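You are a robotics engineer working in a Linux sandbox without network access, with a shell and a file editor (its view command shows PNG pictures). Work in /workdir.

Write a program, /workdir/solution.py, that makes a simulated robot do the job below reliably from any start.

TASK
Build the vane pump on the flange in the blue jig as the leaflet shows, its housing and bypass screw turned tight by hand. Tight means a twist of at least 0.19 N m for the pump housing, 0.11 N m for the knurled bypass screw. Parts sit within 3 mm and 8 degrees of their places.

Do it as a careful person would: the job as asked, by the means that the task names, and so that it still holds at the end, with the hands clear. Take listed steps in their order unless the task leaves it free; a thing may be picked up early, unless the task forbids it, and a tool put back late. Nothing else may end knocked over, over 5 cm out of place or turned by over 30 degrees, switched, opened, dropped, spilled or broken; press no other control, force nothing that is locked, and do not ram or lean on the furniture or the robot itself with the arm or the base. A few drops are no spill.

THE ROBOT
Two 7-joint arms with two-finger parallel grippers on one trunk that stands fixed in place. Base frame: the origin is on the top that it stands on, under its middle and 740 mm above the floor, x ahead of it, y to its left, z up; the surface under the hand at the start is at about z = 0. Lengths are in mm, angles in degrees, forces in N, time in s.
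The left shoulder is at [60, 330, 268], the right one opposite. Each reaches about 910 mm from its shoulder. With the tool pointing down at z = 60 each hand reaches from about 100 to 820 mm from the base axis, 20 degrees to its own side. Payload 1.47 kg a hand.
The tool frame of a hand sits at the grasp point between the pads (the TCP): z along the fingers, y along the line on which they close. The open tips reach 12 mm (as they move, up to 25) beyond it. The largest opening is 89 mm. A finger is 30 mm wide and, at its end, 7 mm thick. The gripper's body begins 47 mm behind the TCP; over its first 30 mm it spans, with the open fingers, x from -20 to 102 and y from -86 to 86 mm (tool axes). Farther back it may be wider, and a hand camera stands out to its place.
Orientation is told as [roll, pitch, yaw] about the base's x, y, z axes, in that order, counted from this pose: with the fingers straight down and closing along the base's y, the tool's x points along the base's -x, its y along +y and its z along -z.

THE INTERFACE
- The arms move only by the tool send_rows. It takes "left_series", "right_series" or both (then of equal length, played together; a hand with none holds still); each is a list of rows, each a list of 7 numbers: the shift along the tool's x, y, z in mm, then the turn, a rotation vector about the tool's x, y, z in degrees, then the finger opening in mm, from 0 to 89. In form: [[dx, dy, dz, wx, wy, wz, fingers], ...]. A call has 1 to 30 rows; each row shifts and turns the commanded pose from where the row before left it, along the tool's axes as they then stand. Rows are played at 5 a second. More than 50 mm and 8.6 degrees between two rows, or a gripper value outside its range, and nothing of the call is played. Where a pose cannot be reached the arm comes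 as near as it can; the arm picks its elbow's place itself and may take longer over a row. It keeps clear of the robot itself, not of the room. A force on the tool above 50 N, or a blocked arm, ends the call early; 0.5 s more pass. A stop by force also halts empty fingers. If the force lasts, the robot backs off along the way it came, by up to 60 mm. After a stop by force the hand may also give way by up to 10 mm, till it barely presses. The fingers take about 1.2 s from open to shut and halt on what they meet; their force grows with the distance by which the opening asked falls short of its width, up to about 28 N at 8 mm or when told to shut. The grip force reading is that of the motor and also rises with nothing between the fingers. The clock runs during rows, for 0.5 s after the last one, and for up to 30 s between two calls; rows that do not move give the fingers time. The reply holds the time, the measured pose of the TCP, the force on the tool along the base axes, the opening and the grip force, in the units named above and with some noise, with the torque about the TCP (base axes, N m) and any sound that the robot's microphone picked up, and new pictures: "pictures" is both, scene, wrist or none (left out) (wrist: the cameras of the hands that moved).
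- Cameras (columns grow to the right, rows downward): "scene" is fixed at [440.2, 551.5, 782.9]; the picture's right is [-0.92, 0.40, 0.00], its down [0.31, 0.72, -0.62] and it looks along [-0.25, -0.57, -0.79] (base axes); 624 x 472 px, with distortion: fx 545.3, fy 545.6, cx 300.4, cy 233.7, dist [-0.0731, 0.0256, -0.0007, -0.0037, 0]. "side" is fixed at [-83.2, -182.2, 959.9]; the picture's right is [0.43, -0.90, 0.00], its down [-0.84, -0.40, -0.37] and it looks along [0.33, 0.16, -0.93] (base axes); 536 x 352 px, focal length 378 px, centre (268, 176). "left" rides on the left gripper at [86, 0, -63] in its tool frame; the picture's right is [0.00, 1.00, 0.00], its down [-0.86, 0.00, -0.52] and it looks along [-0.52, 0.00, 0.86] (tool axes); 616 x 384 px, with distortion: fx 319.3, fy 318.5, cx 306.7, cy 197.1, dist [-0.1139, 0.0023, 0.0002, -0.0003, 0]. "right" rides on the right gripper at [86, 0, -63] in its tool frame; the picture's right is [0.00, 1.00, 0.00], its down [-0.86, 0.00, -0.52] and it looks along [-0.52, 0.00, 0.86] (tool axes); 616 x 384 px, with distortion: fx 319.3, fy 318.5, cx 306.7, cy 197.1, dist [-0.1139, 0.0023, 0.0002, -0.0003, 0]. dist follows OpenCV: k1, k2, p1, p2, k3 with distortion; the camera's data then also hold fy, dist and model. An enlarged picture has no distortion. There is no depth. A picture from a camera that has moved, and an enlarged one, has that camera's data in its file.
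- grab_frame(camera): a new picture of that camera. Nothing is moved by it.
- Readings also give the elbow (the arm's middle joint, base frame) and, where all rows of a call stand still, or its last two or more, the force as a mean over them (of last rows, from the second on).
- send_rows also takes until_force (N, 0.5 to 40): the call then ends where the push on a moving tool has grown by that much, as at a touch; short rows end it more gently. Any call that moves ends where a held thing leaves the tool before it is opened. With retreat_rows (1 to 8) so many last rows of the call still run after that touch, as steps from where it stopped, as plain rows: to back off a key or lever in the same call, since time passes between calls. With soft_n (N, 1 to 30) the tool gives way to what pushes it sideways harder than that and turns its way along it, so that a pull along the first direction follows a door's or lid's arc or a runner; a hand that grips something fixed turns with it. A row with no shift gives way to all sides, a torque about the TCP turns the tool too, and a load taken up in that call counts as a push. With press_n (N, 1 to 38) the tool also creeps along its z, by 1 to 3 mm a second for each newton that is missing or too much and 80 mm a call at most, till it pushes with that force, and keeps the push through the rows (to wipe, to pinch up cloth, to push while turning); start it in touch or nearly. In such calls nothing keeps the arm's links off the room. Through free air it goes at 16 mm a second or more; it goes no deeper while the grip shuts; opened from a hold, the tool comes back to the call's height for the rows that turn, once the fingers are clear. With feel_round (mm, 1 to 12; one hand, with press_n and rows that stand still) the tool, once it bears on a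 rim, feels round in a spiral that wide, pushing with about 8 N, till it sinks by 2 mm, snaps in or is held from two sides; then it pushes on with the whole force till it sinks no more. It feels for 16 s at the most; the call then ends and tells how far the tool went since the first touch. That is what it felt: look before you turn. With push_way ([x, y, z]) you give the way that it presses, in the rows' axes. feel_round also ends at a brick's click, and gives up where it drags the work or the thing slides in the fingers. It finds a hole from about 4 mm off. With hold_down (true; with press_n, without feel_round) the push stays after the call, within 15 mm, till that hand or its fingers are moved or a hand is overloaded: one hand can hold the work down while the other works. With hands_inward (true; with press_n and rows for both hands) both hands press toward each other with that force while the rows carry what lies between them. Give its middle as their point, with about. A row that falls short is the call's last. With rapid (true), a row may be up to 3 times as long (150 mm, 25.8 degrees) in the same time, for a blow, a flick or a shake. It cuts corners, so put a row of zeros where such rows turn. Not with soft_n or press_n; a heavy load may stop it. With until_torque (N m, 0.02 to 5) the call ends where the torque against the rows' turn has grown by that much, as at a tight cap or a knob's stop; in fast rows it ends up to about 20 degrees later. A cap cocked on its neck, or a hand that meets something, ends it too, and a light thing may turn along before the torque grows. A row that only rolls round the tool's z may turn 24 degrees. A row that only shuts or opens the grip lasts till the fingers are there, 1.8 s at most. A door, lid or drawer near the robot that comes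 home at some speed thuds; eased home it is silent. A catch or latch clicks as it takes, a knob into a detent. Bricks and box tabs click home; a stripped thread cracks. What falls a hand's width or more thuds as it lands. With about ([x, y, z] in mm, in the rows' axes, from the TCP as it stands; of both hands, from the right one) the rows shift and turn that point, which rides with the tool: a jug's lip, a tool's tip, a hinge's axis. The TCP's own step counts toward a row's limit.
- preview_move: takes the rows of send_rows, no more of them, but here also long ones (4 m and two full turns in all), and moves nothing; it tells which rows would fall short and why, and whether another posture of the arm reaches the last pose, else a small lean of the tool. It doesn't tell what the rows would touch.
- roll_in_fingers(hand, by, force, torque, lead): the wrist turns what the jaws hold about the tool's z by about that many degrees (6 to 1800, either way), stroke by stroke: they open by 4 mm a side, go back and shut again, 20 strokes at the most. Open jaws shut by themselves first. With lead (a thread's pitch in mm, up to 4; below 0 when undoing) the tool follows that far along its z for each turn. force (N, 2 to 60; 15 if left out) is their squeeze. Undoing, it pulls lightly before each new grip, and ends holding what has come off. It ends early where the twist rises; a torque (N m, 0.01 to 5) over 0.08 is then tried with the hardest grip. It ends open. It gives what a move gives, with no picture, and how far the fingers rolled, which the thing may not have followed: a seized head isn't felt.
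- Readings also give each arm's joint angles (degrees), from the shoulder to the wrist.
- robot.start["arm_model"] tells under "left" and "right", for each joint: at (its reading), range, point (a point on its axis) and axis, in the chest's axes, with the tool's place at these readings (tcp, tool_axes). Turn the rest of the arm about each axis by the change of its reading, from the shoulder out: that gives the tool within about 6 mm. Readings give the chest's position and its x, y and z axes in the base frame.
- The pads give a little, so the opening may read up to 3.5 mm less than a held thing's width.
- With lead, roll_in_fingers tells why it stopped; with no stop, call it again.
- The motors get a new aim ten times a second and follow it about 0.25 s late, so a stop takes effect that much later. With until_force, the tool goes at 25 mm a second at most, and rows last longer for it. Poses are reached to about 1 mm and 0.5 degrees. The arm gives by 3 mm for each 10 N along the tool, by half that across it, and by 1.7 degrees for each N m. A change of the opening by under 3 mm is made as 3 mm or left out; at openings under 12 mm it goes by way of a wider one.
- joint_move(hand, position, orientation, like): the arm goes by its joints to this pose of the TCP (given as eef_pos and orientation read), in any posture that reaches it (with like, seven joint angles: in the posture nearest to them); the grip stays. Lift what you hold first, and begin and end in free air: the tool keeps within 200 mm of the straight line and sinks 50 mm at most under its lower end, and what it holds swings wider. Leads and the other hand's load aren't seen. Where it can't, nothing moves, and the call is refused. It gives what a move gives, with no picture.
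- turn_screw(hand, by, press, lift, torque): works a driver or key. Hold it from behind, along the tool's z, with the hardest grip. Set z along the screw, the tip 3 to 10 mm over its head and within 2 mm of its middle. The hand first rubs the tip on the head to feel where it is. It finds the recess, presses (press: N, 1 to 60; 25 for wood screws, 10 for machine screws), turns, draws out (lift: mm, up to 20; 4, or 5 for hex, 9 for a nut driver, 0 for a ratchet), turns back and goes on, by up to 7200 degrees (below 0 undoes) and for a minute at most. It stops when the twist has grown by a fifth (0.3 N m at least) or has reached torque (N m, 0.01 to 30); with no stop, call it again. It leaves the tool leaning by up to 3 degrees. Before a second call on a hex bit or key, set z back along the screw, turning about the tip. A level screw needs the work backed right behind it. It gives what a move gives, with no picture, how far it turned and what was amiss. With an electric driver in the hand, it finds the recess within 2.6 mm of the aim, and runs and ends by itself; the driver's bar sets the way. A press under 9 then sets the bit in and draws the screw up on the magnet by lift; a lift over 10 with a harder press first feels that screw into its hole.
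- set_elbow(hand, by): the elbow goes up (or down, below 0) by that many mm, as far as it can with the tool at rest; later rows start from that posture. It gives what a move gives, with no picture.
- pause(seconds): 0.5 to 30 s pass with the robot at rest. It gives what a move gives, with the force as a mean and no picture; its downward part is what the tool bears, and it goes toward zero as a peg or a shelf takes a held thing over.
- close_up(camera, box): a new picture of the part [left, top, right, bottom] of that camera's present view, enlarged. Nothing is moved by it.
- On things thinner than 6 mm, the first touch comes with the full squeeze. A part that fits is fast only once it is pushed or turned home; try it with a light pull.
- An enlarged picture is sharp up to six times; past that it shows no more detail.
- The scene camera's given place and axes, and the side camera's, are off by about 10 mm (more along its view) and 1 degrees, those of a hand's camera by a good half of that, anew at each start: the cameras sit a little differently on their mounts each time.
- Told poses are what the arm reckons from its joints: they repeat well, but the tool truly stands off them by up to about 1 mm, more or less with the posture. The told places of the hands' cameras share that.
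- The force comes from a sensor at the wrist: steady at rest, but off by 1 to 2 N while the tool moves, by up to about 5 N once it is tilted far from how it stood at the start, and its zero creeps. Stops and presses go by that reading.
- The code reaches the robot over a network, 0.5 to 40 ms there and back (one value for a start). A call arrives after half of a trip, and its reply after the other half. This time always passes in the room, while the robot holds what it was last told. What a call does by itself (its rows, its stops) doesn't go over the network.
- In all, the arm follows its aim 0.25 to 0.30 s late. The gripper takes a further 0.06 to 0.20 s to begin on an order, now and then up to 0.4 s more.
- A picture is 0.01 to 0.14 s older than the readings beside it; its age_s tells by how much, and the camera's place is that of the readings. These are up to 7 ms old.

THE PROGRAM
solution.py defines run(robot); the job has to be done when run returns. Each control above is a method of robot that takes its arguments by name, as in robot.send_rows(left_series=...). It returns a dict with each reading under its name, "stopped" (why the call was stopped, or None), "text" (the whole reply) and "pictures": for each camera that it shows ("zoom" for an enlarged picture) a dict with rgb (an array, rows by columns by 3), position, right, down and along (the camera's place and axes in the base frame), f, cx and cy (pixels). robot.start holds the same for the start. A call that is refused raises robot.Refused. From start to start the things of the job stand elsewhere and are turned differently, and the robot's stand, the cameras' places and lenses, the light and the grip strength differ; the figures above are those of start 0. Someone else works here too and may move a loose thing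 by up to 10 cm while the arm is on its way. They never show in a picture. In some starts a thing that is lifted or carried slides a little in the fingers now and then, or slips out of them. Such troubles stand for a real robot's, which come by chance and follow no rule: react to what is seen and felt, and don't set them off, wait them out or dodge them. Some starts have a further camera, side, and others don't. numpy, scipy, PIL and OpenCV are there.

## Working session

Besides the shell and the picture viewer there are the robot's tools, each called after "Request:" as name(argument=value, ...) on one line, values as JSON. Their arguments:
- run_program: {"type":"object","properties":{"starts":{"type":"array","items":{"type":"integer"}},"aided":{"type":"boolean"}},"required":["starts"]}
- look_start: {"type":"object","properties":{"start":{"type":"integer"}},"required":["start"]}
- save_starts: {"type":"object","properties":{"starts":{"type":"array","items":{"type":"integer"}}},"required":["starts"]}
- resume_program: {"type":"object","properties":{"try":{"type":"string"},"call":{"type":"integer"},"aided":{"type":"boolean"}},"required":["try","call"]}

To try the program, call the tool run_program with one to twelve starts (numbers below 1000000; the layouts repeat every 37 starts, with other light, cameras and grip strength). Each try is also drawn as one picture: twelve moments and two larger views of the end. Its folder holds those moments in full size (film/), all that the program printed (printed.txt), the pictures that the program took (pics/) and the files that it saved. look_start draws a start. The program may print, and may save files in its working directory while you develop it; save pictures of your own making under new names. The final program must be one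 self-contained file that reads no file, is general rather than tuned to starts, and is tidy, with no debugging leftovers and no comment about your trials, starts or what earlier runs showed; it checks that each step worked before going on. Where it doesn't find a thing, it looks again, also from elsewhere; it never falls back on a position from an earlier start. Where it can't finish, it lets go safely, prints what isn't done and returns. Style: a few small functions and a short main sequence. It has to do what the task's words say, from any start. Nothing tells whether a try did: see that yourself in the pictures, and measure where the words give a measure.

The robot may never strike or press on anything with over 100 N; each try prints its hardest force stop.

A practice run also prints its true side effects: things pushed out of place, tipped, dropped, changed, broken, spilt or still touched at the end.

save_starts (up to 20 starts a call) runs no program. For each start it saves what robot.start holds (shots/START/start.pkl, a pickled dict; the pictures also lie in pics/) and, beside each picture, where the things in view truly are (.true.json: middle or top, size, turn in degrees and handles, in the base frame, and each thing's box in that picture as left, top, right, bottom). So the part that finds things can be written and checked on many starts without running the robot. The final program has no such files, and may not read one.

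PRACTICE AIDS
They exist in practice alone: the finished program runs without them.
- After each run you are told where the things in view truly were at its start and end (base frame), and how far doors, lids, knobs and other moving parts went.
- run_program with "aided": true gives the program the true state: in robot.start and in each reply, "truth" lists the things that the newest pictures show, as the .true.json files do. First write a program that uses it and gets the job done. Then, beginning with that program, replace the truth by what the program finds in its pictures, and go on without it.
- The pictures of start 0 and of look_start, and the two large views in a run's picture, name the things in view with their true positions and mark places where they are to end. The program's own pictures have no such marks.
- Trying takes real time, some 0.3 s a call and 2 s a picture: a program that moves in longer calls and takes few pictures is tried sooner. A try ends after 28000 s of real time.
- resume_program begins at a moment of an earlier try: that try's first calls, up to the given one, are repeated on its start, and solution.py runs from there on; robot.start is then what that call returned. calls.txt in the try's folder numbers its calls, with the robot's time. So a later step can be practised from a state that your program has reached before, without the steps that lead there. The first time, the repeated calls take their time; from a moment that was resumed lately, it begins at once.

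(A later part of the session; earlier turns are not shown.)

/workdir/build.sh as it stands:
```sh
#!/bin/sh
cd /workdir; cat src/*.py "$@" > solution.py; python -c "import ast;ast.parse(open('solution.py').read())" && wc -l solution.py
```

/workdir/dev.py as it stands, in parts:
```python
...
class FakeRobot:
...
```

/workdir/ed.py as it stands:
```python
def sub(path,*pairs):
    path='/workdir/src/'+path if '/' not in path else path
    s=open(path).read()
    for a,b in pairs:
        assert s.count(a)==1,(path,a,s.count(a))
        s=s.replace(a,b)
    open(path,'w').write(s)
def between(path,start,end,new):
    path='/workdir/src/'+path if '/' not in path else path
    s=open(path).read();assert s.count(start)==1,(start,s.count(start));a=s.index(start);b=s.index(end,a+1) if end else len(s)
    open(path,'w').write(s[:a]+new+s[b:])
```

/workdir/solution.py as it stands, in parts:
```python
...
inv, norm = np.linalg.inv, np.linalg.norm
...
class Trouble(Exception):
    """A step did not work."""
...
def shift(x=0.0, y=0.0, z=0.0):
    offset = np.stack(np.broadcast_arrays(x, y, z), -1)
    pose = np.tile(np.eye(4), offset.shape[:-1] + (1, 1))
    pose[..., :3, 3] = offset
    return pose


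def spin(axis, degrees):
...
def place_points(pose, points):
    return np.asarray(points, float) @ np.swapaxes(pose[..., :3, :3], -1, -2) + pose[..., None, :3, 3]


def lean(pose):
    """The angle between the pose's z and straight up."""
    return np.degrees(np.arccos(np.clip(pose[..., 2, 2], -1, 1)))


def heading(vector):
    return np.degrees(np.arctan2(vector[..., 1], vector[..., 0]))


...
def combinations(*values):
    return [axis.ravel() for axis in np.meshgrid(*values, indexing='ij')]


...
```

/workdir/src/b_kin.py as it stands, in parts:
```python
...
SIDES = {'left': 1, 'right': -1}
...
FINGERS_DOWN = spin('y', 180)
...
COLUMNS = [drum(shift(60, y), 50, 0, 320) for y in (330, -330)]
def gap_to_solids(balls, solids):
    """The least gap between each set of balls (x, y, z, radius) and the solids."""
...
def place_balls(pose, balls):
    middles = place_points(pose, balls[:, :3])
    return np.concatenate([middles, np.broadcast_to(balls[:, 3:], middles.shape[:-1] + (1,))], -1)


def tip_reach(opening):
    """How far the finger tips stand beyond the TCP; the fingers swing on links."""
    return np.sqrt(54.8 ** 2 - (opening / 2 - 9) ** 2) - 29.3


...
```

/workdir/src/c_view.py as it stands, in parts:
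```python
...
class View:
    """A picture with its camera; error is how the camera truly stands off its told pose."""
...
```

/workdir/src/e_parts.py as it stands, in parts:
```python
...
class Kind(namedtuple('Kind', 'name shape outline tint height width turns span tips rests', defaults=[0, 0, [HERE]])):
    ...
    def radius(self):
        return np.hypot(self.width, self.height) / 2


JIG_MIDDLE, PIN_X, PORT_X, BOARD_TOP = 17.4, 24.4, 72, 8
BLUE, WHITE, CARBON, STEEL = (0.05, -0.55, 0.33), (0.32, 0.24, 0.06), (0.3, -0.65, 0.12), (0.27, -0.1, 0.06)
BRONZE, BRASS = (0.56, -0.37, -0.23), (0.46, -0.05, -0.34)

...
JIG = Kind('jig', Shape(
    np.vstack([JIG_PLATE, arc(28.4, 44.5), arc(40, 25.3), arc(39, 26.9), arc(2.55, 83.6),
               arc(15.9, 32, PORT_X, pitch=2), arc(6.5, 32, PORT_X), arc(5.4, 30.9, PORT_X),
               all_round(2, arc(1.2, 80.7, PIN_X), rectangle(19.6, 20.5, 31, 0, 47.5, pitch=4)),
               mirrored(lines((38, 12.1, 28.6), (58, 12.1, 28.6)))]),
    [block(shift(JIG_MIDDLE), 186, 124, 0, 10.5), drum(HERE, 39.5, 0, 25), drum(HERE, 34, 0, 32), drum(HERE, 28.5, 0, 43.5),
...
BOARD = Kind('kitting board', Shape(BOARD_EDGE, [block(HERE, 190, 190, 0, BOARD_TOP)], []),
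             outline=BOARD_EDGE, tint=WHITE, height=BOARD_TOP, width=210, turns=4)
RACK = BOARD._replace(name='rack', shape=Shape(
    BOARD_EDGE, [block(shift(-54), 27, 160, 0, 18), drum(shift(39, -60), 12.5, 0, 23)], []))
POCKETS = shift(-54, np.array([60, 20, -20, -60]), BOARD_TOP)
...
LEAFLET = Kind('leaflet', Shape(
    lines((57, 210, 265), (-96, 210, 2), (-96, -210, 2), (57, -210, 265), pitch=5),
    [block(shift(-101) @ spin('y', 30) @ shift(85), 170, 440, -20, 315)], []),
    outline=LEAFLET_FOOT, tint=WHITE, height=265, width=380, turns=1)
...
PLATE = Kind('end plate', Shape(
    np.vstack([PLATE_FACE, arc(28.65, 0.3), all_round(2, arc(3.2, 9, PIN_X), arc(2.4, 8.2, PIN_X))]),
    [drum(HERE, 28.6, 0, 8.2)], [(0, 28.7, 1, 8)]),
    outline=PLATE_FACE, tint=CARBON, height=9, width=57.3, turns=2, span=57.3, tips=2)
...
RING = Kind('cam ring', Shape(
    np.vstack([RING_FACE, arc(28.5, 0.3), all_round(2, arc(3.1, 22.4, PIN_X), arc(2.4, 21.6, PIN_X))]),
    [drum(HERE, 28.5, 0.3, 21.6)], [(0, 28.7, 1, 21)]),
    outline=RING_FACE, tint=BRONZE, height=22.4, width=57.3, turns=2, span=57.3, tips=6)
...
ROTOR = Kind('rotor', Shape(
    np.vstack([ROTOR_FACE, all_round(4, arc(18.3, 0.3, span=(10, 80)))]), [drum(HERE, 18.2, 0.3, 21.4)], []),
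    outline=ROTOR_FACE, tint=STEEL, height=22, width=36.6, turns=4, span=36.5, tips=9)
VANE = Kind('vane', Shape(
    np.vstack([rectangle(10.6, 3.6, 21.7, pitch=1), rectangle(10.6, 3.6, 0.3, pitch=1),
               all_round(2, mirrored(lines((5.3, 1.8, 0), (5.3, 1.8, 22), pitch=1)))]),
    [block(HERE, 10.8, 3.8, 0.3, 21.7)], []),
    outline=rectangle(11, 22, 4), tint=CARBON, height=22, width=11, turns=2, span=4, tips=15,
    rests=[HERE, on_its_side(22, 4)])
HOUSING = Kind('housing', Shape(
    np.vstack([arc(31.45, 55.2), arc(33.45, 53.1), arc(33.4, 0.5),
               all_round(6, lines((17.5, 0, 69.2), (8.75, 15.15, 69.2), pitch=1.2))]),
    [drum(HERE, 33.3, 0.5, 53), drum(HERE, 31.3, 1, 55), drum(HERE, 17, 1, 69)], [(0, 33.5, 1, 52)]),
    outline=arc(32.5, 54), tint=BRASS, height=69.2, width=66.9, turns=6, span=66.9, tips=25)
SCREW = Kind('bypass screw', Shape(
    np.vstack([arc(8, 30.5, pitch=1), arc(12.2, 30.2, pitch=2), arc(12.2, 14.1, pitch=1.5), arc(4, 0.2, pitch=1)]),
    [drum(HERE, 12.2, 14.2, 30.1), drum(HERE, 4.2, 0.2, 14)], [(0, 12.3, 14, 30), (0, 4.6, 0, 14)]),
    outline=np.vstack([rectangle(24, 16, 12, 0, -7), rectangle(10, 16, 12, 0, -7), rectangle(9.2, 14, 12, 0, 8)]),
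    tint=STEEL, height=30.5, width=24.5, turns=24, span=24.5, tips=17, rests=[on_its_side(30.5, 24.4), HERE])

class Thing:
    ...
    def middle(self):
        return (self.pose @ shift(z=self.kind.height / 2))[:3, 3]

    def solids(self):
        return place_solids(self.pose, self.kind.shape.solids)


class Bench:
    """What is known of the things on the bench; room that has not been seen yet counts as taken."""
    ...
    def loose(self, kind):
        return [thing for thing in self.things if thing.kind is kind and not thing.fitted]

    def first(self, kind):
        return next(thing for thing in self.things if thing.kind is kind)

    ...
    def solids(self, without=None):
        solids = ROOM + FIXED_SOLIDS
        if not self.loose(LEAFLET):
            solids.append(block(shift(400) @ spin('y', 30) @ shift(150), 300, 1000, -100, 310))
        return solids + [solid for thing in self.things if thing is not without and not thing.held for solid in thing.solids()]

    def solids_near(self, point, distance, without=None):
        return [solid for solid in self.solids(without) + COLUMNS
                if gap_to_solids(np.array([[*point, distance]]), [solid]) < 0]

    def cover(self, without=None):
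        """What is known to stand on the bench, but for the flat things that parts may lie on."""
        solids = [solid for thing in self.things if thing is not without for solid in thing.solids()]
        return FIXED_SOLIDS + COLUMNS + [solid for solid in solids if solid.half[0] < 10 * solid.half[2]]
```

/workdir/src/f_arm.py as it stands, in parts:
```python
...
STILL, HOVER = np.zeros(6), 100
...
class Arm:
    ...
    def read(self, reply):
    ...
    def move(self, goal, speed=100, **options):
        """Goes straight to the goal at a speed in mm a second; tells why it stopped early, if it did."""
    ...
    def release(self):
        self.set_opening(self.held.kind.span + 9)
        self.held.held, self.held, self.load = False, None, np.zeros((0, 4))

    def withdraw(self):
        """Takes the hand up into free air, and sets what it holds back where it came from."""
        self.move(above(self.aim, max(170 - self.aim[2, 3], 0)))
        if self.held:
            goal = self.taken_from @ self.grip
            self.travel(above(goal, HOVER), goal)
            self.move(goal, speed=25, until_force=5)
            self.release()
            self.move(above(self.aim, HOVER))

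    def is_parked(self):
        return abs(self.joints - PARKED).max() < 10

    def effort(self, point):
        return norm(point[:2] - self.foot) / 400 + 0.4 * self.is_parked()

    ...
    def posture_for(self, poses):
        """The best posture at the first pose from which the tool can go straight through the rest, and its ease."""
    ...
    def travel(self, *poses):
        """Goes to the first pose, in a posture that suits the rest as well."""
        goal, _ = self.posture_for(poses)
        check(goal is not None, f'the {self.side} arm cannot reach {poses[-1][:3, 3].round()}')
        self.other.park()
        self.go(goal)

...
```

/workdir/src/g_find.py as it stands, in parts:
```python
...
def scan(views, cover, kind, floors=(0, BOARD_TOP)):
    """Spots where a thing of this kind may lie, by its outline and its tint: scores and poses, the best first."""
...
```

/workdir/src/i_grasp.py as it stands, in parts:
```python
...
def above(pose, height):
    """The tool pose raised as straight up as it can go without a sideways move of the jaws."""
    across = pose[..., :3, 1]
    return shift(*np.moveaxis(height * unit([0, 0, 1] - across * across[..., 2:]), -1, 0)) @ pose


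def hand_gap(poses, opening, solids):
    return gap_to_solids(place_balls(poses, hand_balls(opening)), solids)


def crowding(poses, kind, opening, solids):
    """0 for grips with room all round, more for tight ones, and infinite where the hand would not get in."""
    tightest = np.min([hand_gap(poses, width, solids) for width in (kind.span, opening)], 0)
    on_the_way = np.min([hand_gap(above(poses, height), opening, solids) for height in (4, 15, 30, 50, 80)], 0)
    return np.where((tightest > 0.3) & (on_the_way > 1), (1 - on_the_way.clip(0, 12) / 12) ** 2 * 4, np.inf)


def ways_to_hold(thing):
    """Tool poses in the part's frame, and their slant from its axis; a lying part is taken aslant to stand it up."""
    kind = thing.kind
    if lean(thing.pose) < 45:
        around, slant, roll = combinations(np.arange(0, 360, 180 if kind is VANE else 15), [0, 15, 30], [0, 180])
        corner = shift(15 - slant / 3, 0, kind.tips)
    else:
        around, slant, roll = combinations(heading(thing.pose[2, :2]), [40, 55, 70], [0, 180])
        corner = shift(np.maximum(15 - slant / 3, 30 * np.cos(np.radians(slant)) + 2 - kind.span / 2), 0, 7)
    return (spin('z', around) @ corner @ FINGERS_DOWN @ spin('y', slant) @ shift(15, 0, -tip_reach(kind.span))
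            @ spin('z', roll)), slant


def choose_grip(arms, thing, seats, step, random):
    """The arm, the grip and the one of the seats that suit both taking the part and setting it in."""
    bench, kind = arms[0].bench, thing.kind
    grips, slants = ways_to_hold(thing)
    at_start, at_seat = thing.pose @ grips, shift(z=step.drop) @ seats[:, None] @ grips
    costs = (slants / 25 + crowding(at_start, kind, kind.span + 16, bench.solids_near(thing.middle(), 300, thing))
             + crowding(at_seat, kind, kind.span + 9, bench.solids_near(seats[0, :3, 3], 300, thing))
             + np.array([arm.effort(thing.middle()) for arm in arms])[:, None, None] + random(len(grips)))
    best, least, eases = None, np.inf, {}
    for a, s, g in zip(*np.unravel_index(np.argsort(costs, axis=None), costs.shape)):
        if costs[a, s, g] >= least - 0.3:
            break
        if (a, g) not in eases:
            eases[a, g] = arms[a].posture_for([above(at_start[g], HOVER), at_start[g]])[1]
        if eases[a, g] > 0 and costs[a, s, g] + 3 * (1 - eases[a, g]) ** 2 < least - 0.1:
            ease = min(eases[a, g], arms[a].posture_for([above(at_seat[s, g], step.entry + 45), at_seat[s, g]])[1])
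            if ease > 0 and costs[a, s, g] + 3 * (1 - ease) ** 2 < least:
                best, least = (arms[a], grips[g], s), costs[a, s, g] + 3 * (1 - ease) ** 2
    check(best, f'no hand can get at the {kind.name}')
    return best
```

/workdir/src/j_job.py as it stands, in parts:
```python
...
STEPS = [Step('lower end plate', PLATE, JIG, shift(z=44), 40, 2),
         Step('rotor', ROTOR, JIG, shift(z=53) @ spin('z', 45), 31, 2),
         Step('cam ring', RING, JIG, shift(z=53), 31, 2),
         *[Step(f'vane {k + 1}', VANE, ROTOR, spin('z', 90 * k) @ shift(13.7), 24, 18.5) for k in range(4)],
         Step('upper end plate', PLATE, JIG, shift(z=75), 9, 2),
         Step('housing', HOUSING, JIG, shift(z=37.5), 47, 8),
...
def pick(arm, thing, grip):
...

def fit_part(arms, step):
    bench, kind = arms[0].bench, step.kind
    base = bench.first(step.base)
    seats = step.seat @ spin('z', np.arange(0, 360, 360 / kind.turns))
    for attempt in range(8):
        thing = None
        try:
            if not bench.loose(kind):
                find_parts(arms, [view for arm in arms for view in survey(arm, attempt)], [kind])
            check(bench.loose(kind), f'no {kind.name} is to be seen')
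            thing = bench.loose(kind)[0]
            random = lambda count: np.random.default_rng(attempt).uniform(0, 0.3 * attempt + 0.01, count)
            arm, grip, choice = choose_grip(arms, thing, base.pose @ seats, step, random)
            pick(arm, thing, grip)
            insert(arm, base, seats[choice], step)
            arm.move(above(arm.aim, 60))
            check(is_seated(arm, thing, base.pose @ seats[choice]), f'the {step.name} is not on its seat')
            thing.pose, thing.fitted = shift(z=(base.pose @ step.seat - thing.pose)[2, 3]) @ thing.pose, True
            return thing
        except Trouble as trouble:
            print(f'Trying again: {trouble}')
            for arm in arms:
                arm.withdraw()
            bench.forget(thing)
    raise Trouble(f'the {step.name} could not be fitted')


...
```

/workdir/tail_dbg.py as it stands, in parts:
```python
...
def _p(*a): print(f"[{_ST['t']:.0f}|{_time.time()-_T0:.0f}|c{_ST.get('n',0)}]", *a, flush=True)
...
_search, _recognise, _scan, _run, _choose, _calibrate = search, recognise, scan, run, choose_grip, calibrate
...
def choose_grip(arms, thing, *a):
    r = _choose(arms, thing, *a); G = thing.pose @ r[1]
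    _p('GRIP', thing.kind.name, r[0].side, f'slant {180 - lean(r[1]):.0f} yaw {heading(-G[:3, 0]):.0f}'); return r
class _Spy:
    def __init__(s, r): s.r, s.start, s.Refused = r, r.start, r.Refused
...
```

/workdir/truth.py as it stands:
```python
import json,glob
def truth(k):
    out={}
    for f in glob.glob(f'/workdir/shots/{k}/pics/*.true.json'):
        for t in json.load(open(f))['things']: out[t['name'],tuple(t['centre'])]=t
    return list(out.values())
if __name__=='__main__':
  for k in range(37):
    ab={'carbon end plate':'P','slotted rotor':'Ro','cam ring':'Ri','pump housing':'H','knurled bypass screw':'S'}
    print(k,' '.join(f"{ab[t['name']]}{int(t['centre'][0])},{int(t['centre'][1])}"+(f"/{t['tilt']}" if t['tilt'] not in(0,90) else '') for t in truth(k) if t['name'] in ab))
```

```bash
cd /workdir && python - <<'E'
import re,glob
from ed import *
sub('e_parts.py',("""        return np.hypot(self.width, self.height) / 2
""","""        return np.hypot(self.width, self.height) / 2

    @property
    def opening(self):
        return self.span + 9
"""))
for f in glob.glob('src/[fij]*.py'):
    s=open(f).read();s=re.sub(r'kind\.span \+ (16|9)','kind.opening',s);open(f,'w').write(s)
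between('i_grasp.py','def crowding','def ways_to_hold','''def crowding(poses, kind, solids):
    """0 for grips with room all round, more for tight ones, and infinite where the hand would not get in."""
    tightest = np.min([hand_gap(poses, width, solids) for width in (kind.span, kind.opening)], 0)
    on_the_way = np.min([hand_gap(above(poses, height), kind.opening, solids) for height in (5, 15, 30, 50, 80)], 0)
    return np.where((tightest > 0.3) & (on_the_way > 1), (1 - on_the_way.clip(0, 12) / 12) ** 2 * 4, np.inf)


''')
sub('i_grasp.py',("at_start, kind, kind.opening,","at_start, kind,"),("at_seat, kind, kind.opening,","at_seat, kind,"),("slants / 25","slants / 15"))
E
cat > t7.py <<'E'
from dev import *
from truth import truth
import json
def world(run):
    b=Bench();robot=FakeRobot(run);arms=[Arm(robot,s,b) for s in SIDES];arms[0].other,arms[1].other=arms[::-1]
    v=View(robot.start['pictures']['scene']);m,spot=scan([v],[],JIG,[0])[0];c=(spot@shift(JIG_MIDDLE))[:2,3]
    b.things.append(Thing(JIG,shift(c[0],c[1]+17.4)@spin('z',-90),True))
    T=truth(run)
    for t in T:
        c=t['centre']
        if t['name']=='leaflet': b.things.append(Thing(LEAFLET,shift(*c[:2])@spin('z',t['yaw']+90)))
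        if t['name']=='kitting board':
            P=shift(*c[:2])@spin('z',t['yaw']+90);b.things.append(Thing(BOARD,P))
            if c[2]>10: b.things+=[Thing(RACK,P)]+[Thing(VANE,p) for p in P@POCKETS]
        for K in (PLATE,RING,ROTOR,HOUSING,SCREW):
            if t['name'].endswith(K.name): b.things.append(Thing(K,shift(*t['centre'][:2],8*(t['centre'][2]-(12 if K is SCREW else K.height/2)>2))@spin('z',t['yaw'])@K.rests[0]))
    return b,arms
if __name__=='__main__':
  for run in eval(sys.argv[1]):
    b,arms=world(run);out=[]
    for step in STEPS:
        if not b.loose(step.kind): continue
        t0=time.time();thing=b.loose(step.kind)[0];seats=b.first(step.base).pose@step.seat@spin('z',np.arange(0,360,360/step.kind.turns))
        try:
            arm,g,s=choose_grip(arms,thing,seats,step,np.zeros);e=arm.posture_for([above(thing.pose@g,100),thing.pose@g])[1]
            gap=hand_gap(above(thing.pose@g,5),step.kind.opening,b.solids(thing)+COLUMNS)
            if e<.6 or gap<5 or 180-lean(g)>1 and step.kind is not SCREW: out.append(f'{step.name[-5:]}:{arm.side[0]},t{180-lean(g):.0f},e{e:.1f},g{gap:.0f},{time.time()-t0:.0f}s')
        except Trouble as e: out.append(f'{step.name}:FAIL');s=0
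        thing.pose,thing.fitted=seats[s],True
    print(run,b.first(JIG).pose[:2,3].round(),*out,flush=True)
E
(python t7.py "range(0,19)" > /tmp/a.txt 2>&1 &  python t7.py "range(19,37)" > /tmp/b.txt 2>&1; wait; cat /tmp/a.txt /tmp/b.txt)
```

```text
0 [234.   7.] rotor:l,t0,e0.4,g15,2s ane 4:r,t0,e0.5,g10,0s plate:l,t15,e0.8,g10,1s bypass screw:FAIL
1 [ 309. -105.] screw:r,t55,e0.2,g8,1s
2 [309. 199.]
3 [300.  54.]
4 [270.  12.]  ring:l,t0,e0.3,g13,5s bypass screw:FAIL
5 [303.  67.]
6 [300.  30.] bypass screw:FAIL
7 [306.  27.]  ring:l,t0,e0.5,g13,2s
8 [294.  87.]  ring:l,t0,e0.6,g13,2s
9 [324.  -6.] rotor:l,t15,e1.0,g16,1s ane 4:r,t15,e1.0,g10,0s
10 [ 327. -131.] lower end plate:FAIL upper end plate:FAIL bypass screw:FAIL
11 [303. -26.] plate:l,t30,e1.0,g10,0s  ring:l,t0,e0.5,g13,2s
12 [255. -20.] ane 4:r,t15,e0.8,g10,0s plate:l,t15,e0.4,g10,6s screw:r,t70,e0.5,g5,1s
13 [288.  -6.] ane 4:r,t15,e0.8,g10,0s plate:r,t30,e0.8,g10,1s
14 [310.  75.]
15 [ 207. -243.] plate:r,t30,e1.0,g10,1s  ring:l,t30,e0.5,g14,12s ane 1:r,t15,e0.5,g4,0s vane 2:FAIL vane 3:FAIL vane 4:FAIL screw:r,t40,e0.4,g8,0s
16 [298.  72.] screw:r,t40,e0.2,g8,0s
17 [324.  -8.]  ring:l,t0,e0.6,g13,1s upper end plate:FAIL housing:FAIL bypass screw:FAIL
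18 [ 291. -216.] ane 1:r,t0,e0.5,g10,0s plate:l,t30,e1.0,g10,1s
19 [312. 150.]
20 [276.  67.] ane 2:r,t0,e0.6,g10,0s ane 4:r,t15,e0.8,g10,0s screw:r,t55,e0.4,g8,1s
21 [288.  78.] plate:l,t0,e0.3,g9,3s rotor:l,t0,e0.5,g15,2s
22 [243. 151.]
23 [301.  90.] rotor:l,t0,e0.6,g15,3s ane 4:r,t0,e0.6,g10,0s
24 [286. -18.] ane 4:r,t0,e0.6,g10,0s
25 [288. 108.] rotor:l,t0,e0.4,g15,2s
26 [309.  76.] rotor:l,t15,e1.0,g16,1s ane 4:r,t0,e0.5,g10,0s plate:l,t0,e0.4,g9,1s bypass screw:FAIL
27 [244. 135.] rotor:l,t0,e0.4,g15,2s  ring:l,t0,e0.6,g13,1s
28 [291.  49.] plate:l,t30,e0.8,g10,2s screw:r,t40,e0.6,g8,0s
29 [303. -96.] ane 1:r,t15,e1.0,g10,0s ane 2:r,t15,e0.7,g10,0s ane 3:r,t0,e0.5,g10,0s
30 [288.  70.]
31 [ 294. -153.]
32 [315. -36.] ane 2:r,t0,e0.5,g10,0s ane 3:r,t0,e0.5,g10,0s
33 [ 325. -227.]  ring:l,t0,e0.4,g13,1s bypass screw:FAIL
34 [285.  87.]
35 [288.  82.] ane 4:r,t15,e1.0,g10,0s
36 [325. -45.]
```

```bash
cd /workdir && cat > t8.py <<'E'
from t7 import *
for run in range(37):
    T=truth(run);S=[t for t in T if 'screw' in t['name']][0];B=[t for t in T if t['name']=='kitting board' and t['centre'][2]>10]
    if not B: continue
    P=shift(*B[0]['centre'][:2])@spin('z',B[0]['yaw']+90);th=Thing(SCREW,shift(*S['centre'][:2],S['centre'][2]-12)@spin('z',S['yaw'])@SCREW.rests[0])
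    g,sl=ways_to_hold(th);G=th.pose@g[::2];sol=Thing(RACK,P).solids()
    print(run,place_points(inv(P),th.middle()[None])[0].round(),round(heading((inv(P)@th.pose)[:3,2])),np.min([hand_gap(above(G,h),w,sol) for h in (0,5,15) for w in (24.5,33.5)],0).round(),end=' | ' if run%2==0 else '\n')
E
python t8.py
```

```text
0 [ 25. -21.  20.] -136 [-3. -1. -1.] | 2 [197. 117.  12.] -162 [ 76.  80. 102.] | 3 [216.  26.  12.] -14 [166. 166. 165.]
5 [159.  -2.  12.] 129 [73. 76. 78.]
6 [ -69. -154.   12.] -169 [49. 48. 46.] | 7 [ 13. -25.  20.] 88 [18. 16. 15.]
8 [  76. -135.   12.] 14 [45. 44. 43.] | 9 [ 242. -106.   12.] -164 [72. 74. 89.]
10 [174. -36.  12.] 30 [112. 112. 111.] | 12 [ -7. -44.  20.] -73 [-1.  0.  1.] | 13 [   3. -182.   12.] 67 [-10.   1.  30.]
14 [ 94. -23.  20.] 112 [31. 30. 27.] | 15 [ -79. -157.   12.] -145 [59. 58. 58.]
16 [-142. -131.   12.] 101 [48. 51. 54.] | 17 [ 102. -107.   12.] -121 [39. 38. 37.]
18 [  9. -37.  20.] -161 [10.  6.  4.] | 20 [ 212. -131.   12.] -180 [41. 44. 64.] | 21 [ 71. -15.  20.] 104 [25. 23. 22.]
22 [  1. -32.  20.] 85 [15. 14. 13.] | 23 [  24. -139.   12.] -40 [46. 45. 44.]
24 [ -55. -168.   12.] -54 [70. 70. 69.] | 25 [205.  94.  12.] 81 [196. 195. 195.]
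26 [  21. -150.   12.] -155 [56. 57. 57.] | 28 [174. -33.  12.] -172 [-23.  -2.  30.] | 29 [134. -41.  12.] -110 [35. 40. 45.]
30 [ 60. -80.  20.] 0 [8. 4. 1.] | 32 [62.  2. 20.] 93 [43. 42. 41.] | 33 [-13. -73.  20.] 117 [-10.  -2.  -3.]
34 [ 79. -28.  20.] 109 [18. 16. 15.] | 35 [140. -34.  12.] 96 [64. 63. 62.]
36 [ -97. -157.   12.] -45 [60. 60. 58.] | 
```

```bash
cd /workdir && python - <<'E'
from ed import *
between('i_grasp.py','def crowding',None,'''def awkwardness(poses, thing, bench):
    """0 for upright tool poses with room all round, more for slanted or tight ones, infinite where there is no room."""
    kind, solids = thing.kind, bench.solids_near(poses[..., :3, 3].reshape(-1, 3).mean(0), 280, thing)
    tightest = np.min([hand_gap(poses, width, solids) for width in (kind.span, kind.opening)], 0)
    on_the_way = np.zeros(tightest.shape)
    on_the_way[tightest > 0.3] = np.min([hand_gap(above(poses[tightest > 0.3], height), kind.opening, solids)
                                         for height in (5, 15, 35, 70)], 0)
    return np.where(on_the_way > 2.5, 4 * (1 - on_the_way.clip(0, 12) / 12) ** 2 + (180 - lean(poses)) / 30, np.inf)


def ways_to_hold(thing):
    """Tool poses in the part's frame. A lying part is taken aslant, so that the hand can stand it up."""
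    kind = thing.kind
    if lean(thing.pose) < 45:
        around, slant, roll = combinations(np.arange(0, 360, 180 if kind is VANE else 15), [0, 15, 30], [0, 180])
        pivot, tips = shift(15 - slant / 3, 0, kind.tips), shift(15)
    else:
        around, slant, aside, roll = combinations(heading(thing.pose[2, :2]) + np.array([-12, 0, 12]),
                                                  [40, 55, 70, 90, 110], [-8, 0, 5, 10], [0, 180])
        pivot, tips = shift(z=kind.height - 8.5), shift(aside, 0, 4)
    return spin('z', around) @ pivot @ FINGERS_DOWN @ spin('y', slant) @ tips @ shift(z=-tip_reach(kind.span)) @ spin('z', roll)


def choose_grip(arms, thing, goals, attempt):
    """The arm, the grip and the number of the goal that suit both taking the part and setting it there, if any do.

    The later the attempt, the more the choice is left to chance.
    """
    grips = ways_to_hold(thing)
    costs = awkwardness(thing.pose @ grips, thing, arms[0].bench)
    costs += np.random.default_rng(attempt).uniform(0, 0.4 * attempt, len(grips))
    grips, costs = grips[costs < np.inf], costs[costs < np.inf]
    if not len(grips):
        return None
    costs = (costs + awkwardness(goals[:, None] @ grips, thing, arms[0].bench)
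             + np.array([arm.effort(thing.middle()) for arm in arms])[:, None, None])
    best, least, strains = None, np.inf, {}

    def strain(arm, end, pose):
        key = (arm.side, end, *pose[:3, :3].round(2).ravel())
        if key not in strains:
            ease = arm.posture_for([above(pose, HOVER), pose])[1]
            strains[key] = 4 * (1 - ease) ** 2 if ease > 0.1 else np.inf
        return strains[key]

    for a, goal, g in zip(*np.unravel_index(np.argsort(costs, axis=None), costs.shape)):
        cost = costs[a, goal, g]
        if cost >= least - 0.3:
            break
        cost += strain(arms[a], 'start', thing.pose @ grips[g])
        if cost < least - 0.1:
            cost += strain(arms[a], 'goal', goals[goal] @ grips[g])
            if cost < least:
                best, least = (arms[a], grips[g], goal), cost
    return best
''')
sub('j_job.py',("""            random = lambda count: np.random.default_rng(attempt).uniform(0, 0.3 * attempt + 0.01, count)
            arm, grip, choice = choose_grip(arms, thing, base.pose @ seats, step, random)
""","""            goals = shift(z=step.drop) @ base.pose @ seats
            arm, grip, choice = choose_grip(arms, thing, goals, attempt) or lay_ready(arms, thing, goals, attempt)
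"""),
("def fit_part(",'''def lay_ready(arms, thing, goals, attempt):
    """Lays a part that is hard to get at on a free spot of a board; gives the grip that takes it on from there."""
    bench = arms[0].bench
    rest = min(thing.kind.rests, key=lambda rest: abs(lean(rest) - lean(thing.pose)))
    rest = rest @ spin('z', heading(rest[2, :2]) - heading(thing.pose[2, :2]))
    x, y, yaw = combinations([-45, 0, 45], [-45, 0, 45], np.arange(0, 360, 90))
    spots = np.vstack([board.pose @ shift(x, y, BOARD_TOP + 1) @ spin('z', yaw) for board in bench.loose(BOARD)])
    room = gap_to_solids(place_balls(spots, np.zeros((1, 4))), bench.cover(thing))
    for spot in spots[np.argsort(-room)][:min((room > 60).sum(), 16)]:
        onward = choose_grip(arms, Thing(thing.kind, spot @ rest), goals, attempt)
        first = onward and choose_grip(arms, thing, (spot @ rest)[None], attempt)
        if first:
            pick(first[0], thing, first[1])
            first[0].set_down(spot @ rest)
            return onward
    raise Trouble(f'no hand can get at the {thing.kind.name}')


def fit_part('''))
between('f_arm.py','    def withdraw','    def is_parked','''    def set_down(self, pose):
        self.travel(above(pose @ self.grip, HOVER), pose @ self.grip)
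        self.move(pose @ self.grip, speed=25, until_force=5)
        self.held.pose = pose
        self.release()
        self.move(above(self.aim, HOVER))

    def withdraw(self):
        """Takes the hand up into free air, and sets what it holds back where it came from."""
        self.move(above(self.aim, max(170 - self.aim[2, 3], 0)))
        if self.held:
            self.set_down(self.taken_from)

''')
sub('e_parts.py',("turns=24, span","turns=12, span"))
sub('/workdir/tail_dbg.py',("r = _choose(arms, thing, *a); G","r = _choose(arms, thing, *a)\n    if not r: return _p('NO GRIP', thing.kind.name)\n    G"))
s=open('t7.py').read()
s=s.replace("arm,g,s=choose_grip(arms,thing,seats,step,np.zeros);","goals=shift(z=step.drop)@seats;arm,g,s=choose_grip(arms,thing,goals,0) or lay_ready(arms,thing,goals,0);").replace("if e<.6 or gap<5 or 180-lean(g)>1 and step.kind is not SCREW","if e<.4 or gap<5 or step.kind is SCREW")
s=s.replace("if __name__","def pick(arm,thing,g): out.append(f'RELAY t{180-lean(g):.0f}')\ndef sd(s,p): thing.pose=p\nArm.set_down=sd\nif __name__")
s=s.replace("c=(spot@shift(JIG_MIDDLE))[:2,3]","c=(spot@shift(JIG_MIDDLE))[:2,3];c={0:(250,13),15:(300,-5),10:(300,-60),17:(300,-25)}.get(run,c)")
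open('t7.py','w').write(s)
E
(python t7.py "range(0,19)" > /tmp/a.txt 2>&1 &  python t7.py "range(19,37)" > /tmp/b.txt 2>&1; wait; cat /tmp/a.txt /tmp/b.txt | cut -c1-200)
```

```text
0 [250.  30.] rotor:l,t0,e0.4,g15,3s screw:r,t55,e0.6,g3,1s
1 [ 309. -105.] screw:r,t55,e0.7,g7,1s
2 [309. 199.] screw:r,t40,e1.0,g11,0s
3 [300.  54.] screw:r,t55,e1.0,g11,1s
Traceback (most recent call last):
  File "/workdir/t7.py", line 28, in <module>
    goals=shift(z=step.drop)@seats;arm,g,s=choose_grip(arms,thing,goals,0) or lay_ready(arms,thing,goals,0);e=arm.posture_for([above(thing.pose@g,100),thing.pose@g])[1]
                                                                              ~~~~~~~~~^^^^^^^^^^^^^^^^^^^^
  File "/workdir/src/j_job.py", line 99, in lay_ready
    pick(first[0], thing, first[1])
    ~~~~^^^^^^^^^^^^^^^^^^^^^^^^^^^
  File "/workdir/src/j_job.py", line 47, in pick
    arm.travel(above(thing.pose @ grip, HOVER), thing.pose @ grip)
    ~~~~~~~~~~^^^^^^^^^^^^^^^^^^^^^^^^^^^^^^^^^^^^^^^^^^^^^^^^^^^^
  File "/workdir/src/f_arm.py", line 206, in travel
    self.other.park()
    ~~~~~~~~~~~~~~~^^
  File "/workdir/src/f_arm.py", line 200, in park
    self.go(PARKED)
    ~~~~~~~^^^^^^^^
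  File "/workdir/src/f_arm.py", line 196, in go
    self.jump(joints)
    ~~~~~~~~~^^^^^^^^
  File "/workdir/src/f_arm.py", line 191, in jump
    self.jump((self.joints + goal) / 2)
    ~~~~~~~~~^^^^^^^^^^^^^^^^^^^^^^^^^^
  File "/workdir/src/f_arm.py", line 185, in jump
    stopped = self.read(self.robot.joint_move(hand=self.side, position=path[-1].tolist(),
                        ^^^^^^^^^^^^^^^^^^^^^
AttributeError: 'FakeRobot' object has no attribute 'joint_move'
19 [312. 150.] screw:r,t40,e1.0,g12,1s
20 [276.  67.] screw:r,t55,e0.4,g11,2s
21 [288.  78.] plate:l,t0,e0.3,g9,2s screw:r,t40,e1.0,g11,1s
22 [243. 151.] screw:r,t40,e0.7,g11,0s
23 [301.  90.] screw:r,t40,e1.0,g11,0s
24 [286. -18.] screw:r,t40,e1.0,g11,0s
25 [288. 108.] screw:r,t40,e1.0,g11,0s
26 [309.  76.] screw:r,t55,e0.6,g7,1s
27 [244. 135.] rotor:l,t0,e0.4,g15,3s screw:r,t40,e1.0,g11,0s
28 [291.  49.] screw:r,t40,e0.6,g11,1s
29 [303. -96.] screw:r,t40,e1.0,g11,0s
30 [288.  70.] screw:r,t40,e1.0,g10,0s
31 [ 294. -153.] screw:r,t40,e0.6,g11,1s
32 [315. -36.] screw:r,t40,e1.0,g11,1s
Traceback (most recent call last):
  File "/workdir/t7.py", line 28, in <module>
    goals=shift(z=step.drop)@seats;arm,g,s=choose_grip(arms,thing,goals,0) or lay_ready(arms,thing,goals,0);e=arm.posture_for([above(thing.pose@g,100),thing.pose@g])[1]
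                                                                              ~~~~~~~~~^^^^^^^^^^^^^^^^^^^^
  File "/workdir/src/j_job.py", line 99, in lay_ready
    pick(first[0], thing, first[1])
    ~~~~^^^^^^^^^^^^^^^^^^^^^^^^^^^
  File "/workdir/src/j_job.py", line 47, in pick
    arm.travel(above(thing.pose @ grip, HOVER), thing.pose @ grip)
    ~~~~~~~~~~^^^^^^^^^^^^^^^^^^^^^^^^^^^^^^^^^^^^^^^^^^^^^^^^^^^^
  File "/workdir/src/f_arm.py", line 206, in travel
    self.other.park()
    ~~~~~~~~~~~~~~~^^
  File "/workdir/src/f_arm.py", line 200, in park
    self.go(PARKED)
    ~~~~~~~^^^^^^^^
  File "/workdir/src/f_arm.py", line 196, in go
    self.jump(joints)
    ~~~~~~~~~^^^^^^^^
  File "/workdir/src/f_arm.py", line 191, in jump
    self.jump((self.joints + goal) / 2)
    ~~~~~~~~~^^^^^^^^^^^^^^^^^^^^^^^^^^
  File "/workdir/src/f_arm.py", line 185, in jump
    stopped = self.read(self.robot.joint_move(hand=self.side, position=path[-1].tolist(),
                        ^^^^^^^^^^^^^^^^^^^^^
AttributeError: 'FakeRobot' object has no attribute 'joint_move'
```

```bash
cd /workdir && sed -i 's/^Arm.set_down=sd/Arm.set_down=sd;import dev;dev.pick=pick/' t7.py && (python t7.py "range(4,13)" > /tmp/a.txt 2>&1 &  python t7.py "[*range(13,19),33,34,35,36]" > /tmp/b.txt 2>&1; wait; cat /tmp/a.txt /tmp/b.txt | cut -c1-200|head -24); ./build.sh tail_dbg.py
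```

```text
4 [270.  12.]  ring:l,t0,e0.3,g13,4s RELAY t90 screw:l,t40,e0.5,g12,1s
5 [303.  67.] screw:r,t40,e1.0,g11,1s
6 [300.  30.] screw:r,t55,e0.4,g7,1s
7 [306.  27.] screw:r,t40,e1.0,g11,1s
8 [294.  87.] screw:r,t55,e1.0,g11,1s
9 [324.  -6.] screw:r,t40,e1.0,g11,1s
10 [300. -43.] lower end plate:FAIL upper end plate:FAIL bypass screw:FAIL
11 [303. -26.] screw:r,t40,e1.0,g11,0s
12 [255. -20.] screw:r,t55,e0.5,g9,1s
13 [288.  -6.] screw:r,t40,e1.0,g11,0s
14 [310.  75.] screw:r,t40,e1.0,g14,1s
15 [300.  12.] rotor:FAIL screw:r,t40,e0.8,g6,1s
16 [298.  72.] screw:r,t40,e0.6,g6,2s
17 [300.  -8.] upper end plate:FAIL housing:FAIL bypass screw:FAIL
18 [ 291. -216.] screw:r,t40,e1.0,g11,0s
33 [ 325. -227.] RELAY t90 screw:r,t40,e1.0,g12,2s
34 [285.  87.] screw:r,t40,e0.7,g11,1s
35 [288.  82.] screw:r,t40,e1.0,g11,1s
36 [325. -45.] screw:r,t40,e1.0,g11,0s
1309 solution.py
```

Request:
run_program(starts=[3], aided=true)

```text
start 3: the program ran to its end; ended at 504 s after 256 calls; force stops 0; side effects: st elbow was pushed out of place; st elbow was pushed out of place; st elbow was pushed out of place; st bin was pushed out of place; st elbow was pushed out of place; picture: runs/023_start3/film.png
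truly, at the start (base frame, mm): carbon end plate middle [364.0, 254.0, 13.0], turned 107.0 degrees; slotted rotor middle [123.0, 181.0, 11.0], turned -155.0 degrees; cam ring middle [205.0, 11.0, 11.0], turned 176.0 degrees; carbon vane middle [234.0, -113.0, 19.0], turned -3.0 degrees; carbon vane middle [231.0, -153.0, 19.0], turned -3.0 degrees; carbon vane middle [229.0, -193.0, 19.0], turned -3.0 degrees; carbon vane middle [227.0, -233.0, 19.0], turned -3.0 degrees; carbon end plate middle [421.0, 3.0, 5.0], turned 85.0 degrees; pump housing middle [390.0, -116.0, 40.0], turned -124.0 degrees; knurled bypass screw middle [500.0, -161.0, 12.0], turned 73.0 degrees; leaflet middle [592.0, 126.0, 133.0], turned -84.0 degrees; kitting board middle [283.0, -176.0, 12.0], turned -93.0 degrees; kitting board middle [318.0, 339.0, 4.0], turned -76.0 degrees
truly, at the end (base frame, mm): carbon end plate middle [300.0, 80.0, 49.0], turned 90.0 degrees; slotted rotor middle [300.0, 79.0, 64.0], turned 45.0 degrees; cam ring middle [300.0, 80.0, 64.0], turned -90.0 degrees; carbon vane middle [227.0, -113.0, 26.0], turned -2.0 degrees; carbon vane middle [231.0, -153.0, 19.0], turned -2.0 degrees; carbon end plate middle [421.0, 3.0, 5.0], turned 85.0 degrees; pump housing middle [390.0, -116.0, 40.0], turned -124.0 degrees; knurled bypass screw middle [500.0, -161.0, 12.0], turned 73.0 degrees
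e now lies on the row's line, as far along as  
[385|363|c190] GRIP vane right slant 0 yaw -4
[390|367|c193]  #45 search vane 0.55 [2.1 0.1 0.  0.  0.  0.9] [ 227.9 -232.3   19. ] lean 0 err [ 0.9  0.7 -0. ] yaw 0 tilt 0
[404|380|c201]  #46 search vane 0.40 [-0.5  0.6 -0.3 -0.  -0.5  0. ] [291.2  71.3 105.6] lean 1 err [0.2 1.3 1.6] yaw -0 tilt 1
[404|380|c201]  #47 search vane 0.58 [  7.7   0.7   3.3   0.  -18.1   0. ] [296.9  77.1 109.2] lean 18 err [5.9 7.1 5.2] yaw -0 tilt 1
[404|381|c202]  #48 search rotor 0.70 [-0.4  0.1 -0.  -0.   0.   0.2] [301.   80.5  64. ] lean 0 err [ 1.   1.5 -0. ] yaw -0 tilt 0
[408|387|c204]    send_rows {'until_force': 12} [293.   71.7 114.8] F [-0.1  0.1  0.1] Mz -0.03 yaw 44.8 w 4.1 stopped in row 7 (right hand): the force on the tool changed by as much as was asked; the commanded pose now lies on the row's line, as far along as t 
[409|389|c206]  #49 search vane 0.17 [ 0.6 -1.   0.3 -0.   0.5  0. ] [292.9  71.2 106.3] lean 0 err [6.9 7.2 1.3] yaw -0 tilt 18
[409|389|c206]  #50 search vane 0.23 [ 2.6 -1.2  7.7 -0.  16.7  0. ] [294.5  72.5 113.7] lean 17 err [8.5 8.5 8.7] yaw -0 tilt 18
Trying again: the vane is not to be seen in the hand
[413|394|c209]   refused joint_move it found no way there; nothing moved
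[416|397|c211]   refused joint_move it found no way there; nothing moved
[424|408|c215]    send_rows {'until_force': 5} [ 229.2 -232.4   54.7] F [-0.7 -0.1  0.5] Mz -0.03 yaw -2.5 w 4.1 stopped in row 20 (right hand): the force on the tool changed by as much as was asked; the commanded pose now lies on the row's line, as far along as  
[457|437|c235]  #51 scan vane 8 0.90@562,-426 0.88@582,-467 0.83@562,-448 0.82@567,-406
[467|458|c239]  #52 recognise vane 2 [ 562.5 -426.5    0. ] 0.38 [ 560.3 -424.7   19. ] lean 24 err [ 328.3 -231.7   -1. ] yaw -74 tilt 78
[467|459|c239] GRIP vane right slant 30 yaw -65
[484|468|c241]  #53 search vane 0.36 [ 1.3 -6.   0.   0.  -0.  -8.8] [ 561.6 -430.6   19. ] lean 24 err [ 329.6 -237.6   -1. ] yaw -83 tilt 78
[496|478|c247]    joint_move {} [ 642.4 -165.1  264. ] F [-1.7  9.9 -5.7] Mz 0.07 yaw -81.2 w 0.0 stopped (right hand): the held thing left the tool; the commanded pose is now the measured one 
Trying again: the right arm was stopped: stopped (right hand): the held thing left the tool; the commanded pose is now the measured one
Stopped, as the vane is not between the fingers. Not done: vane 1, vane 2, vane 3, vane 4, upper end plate, housing, bypass screw.
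[504|483|c252] END
```

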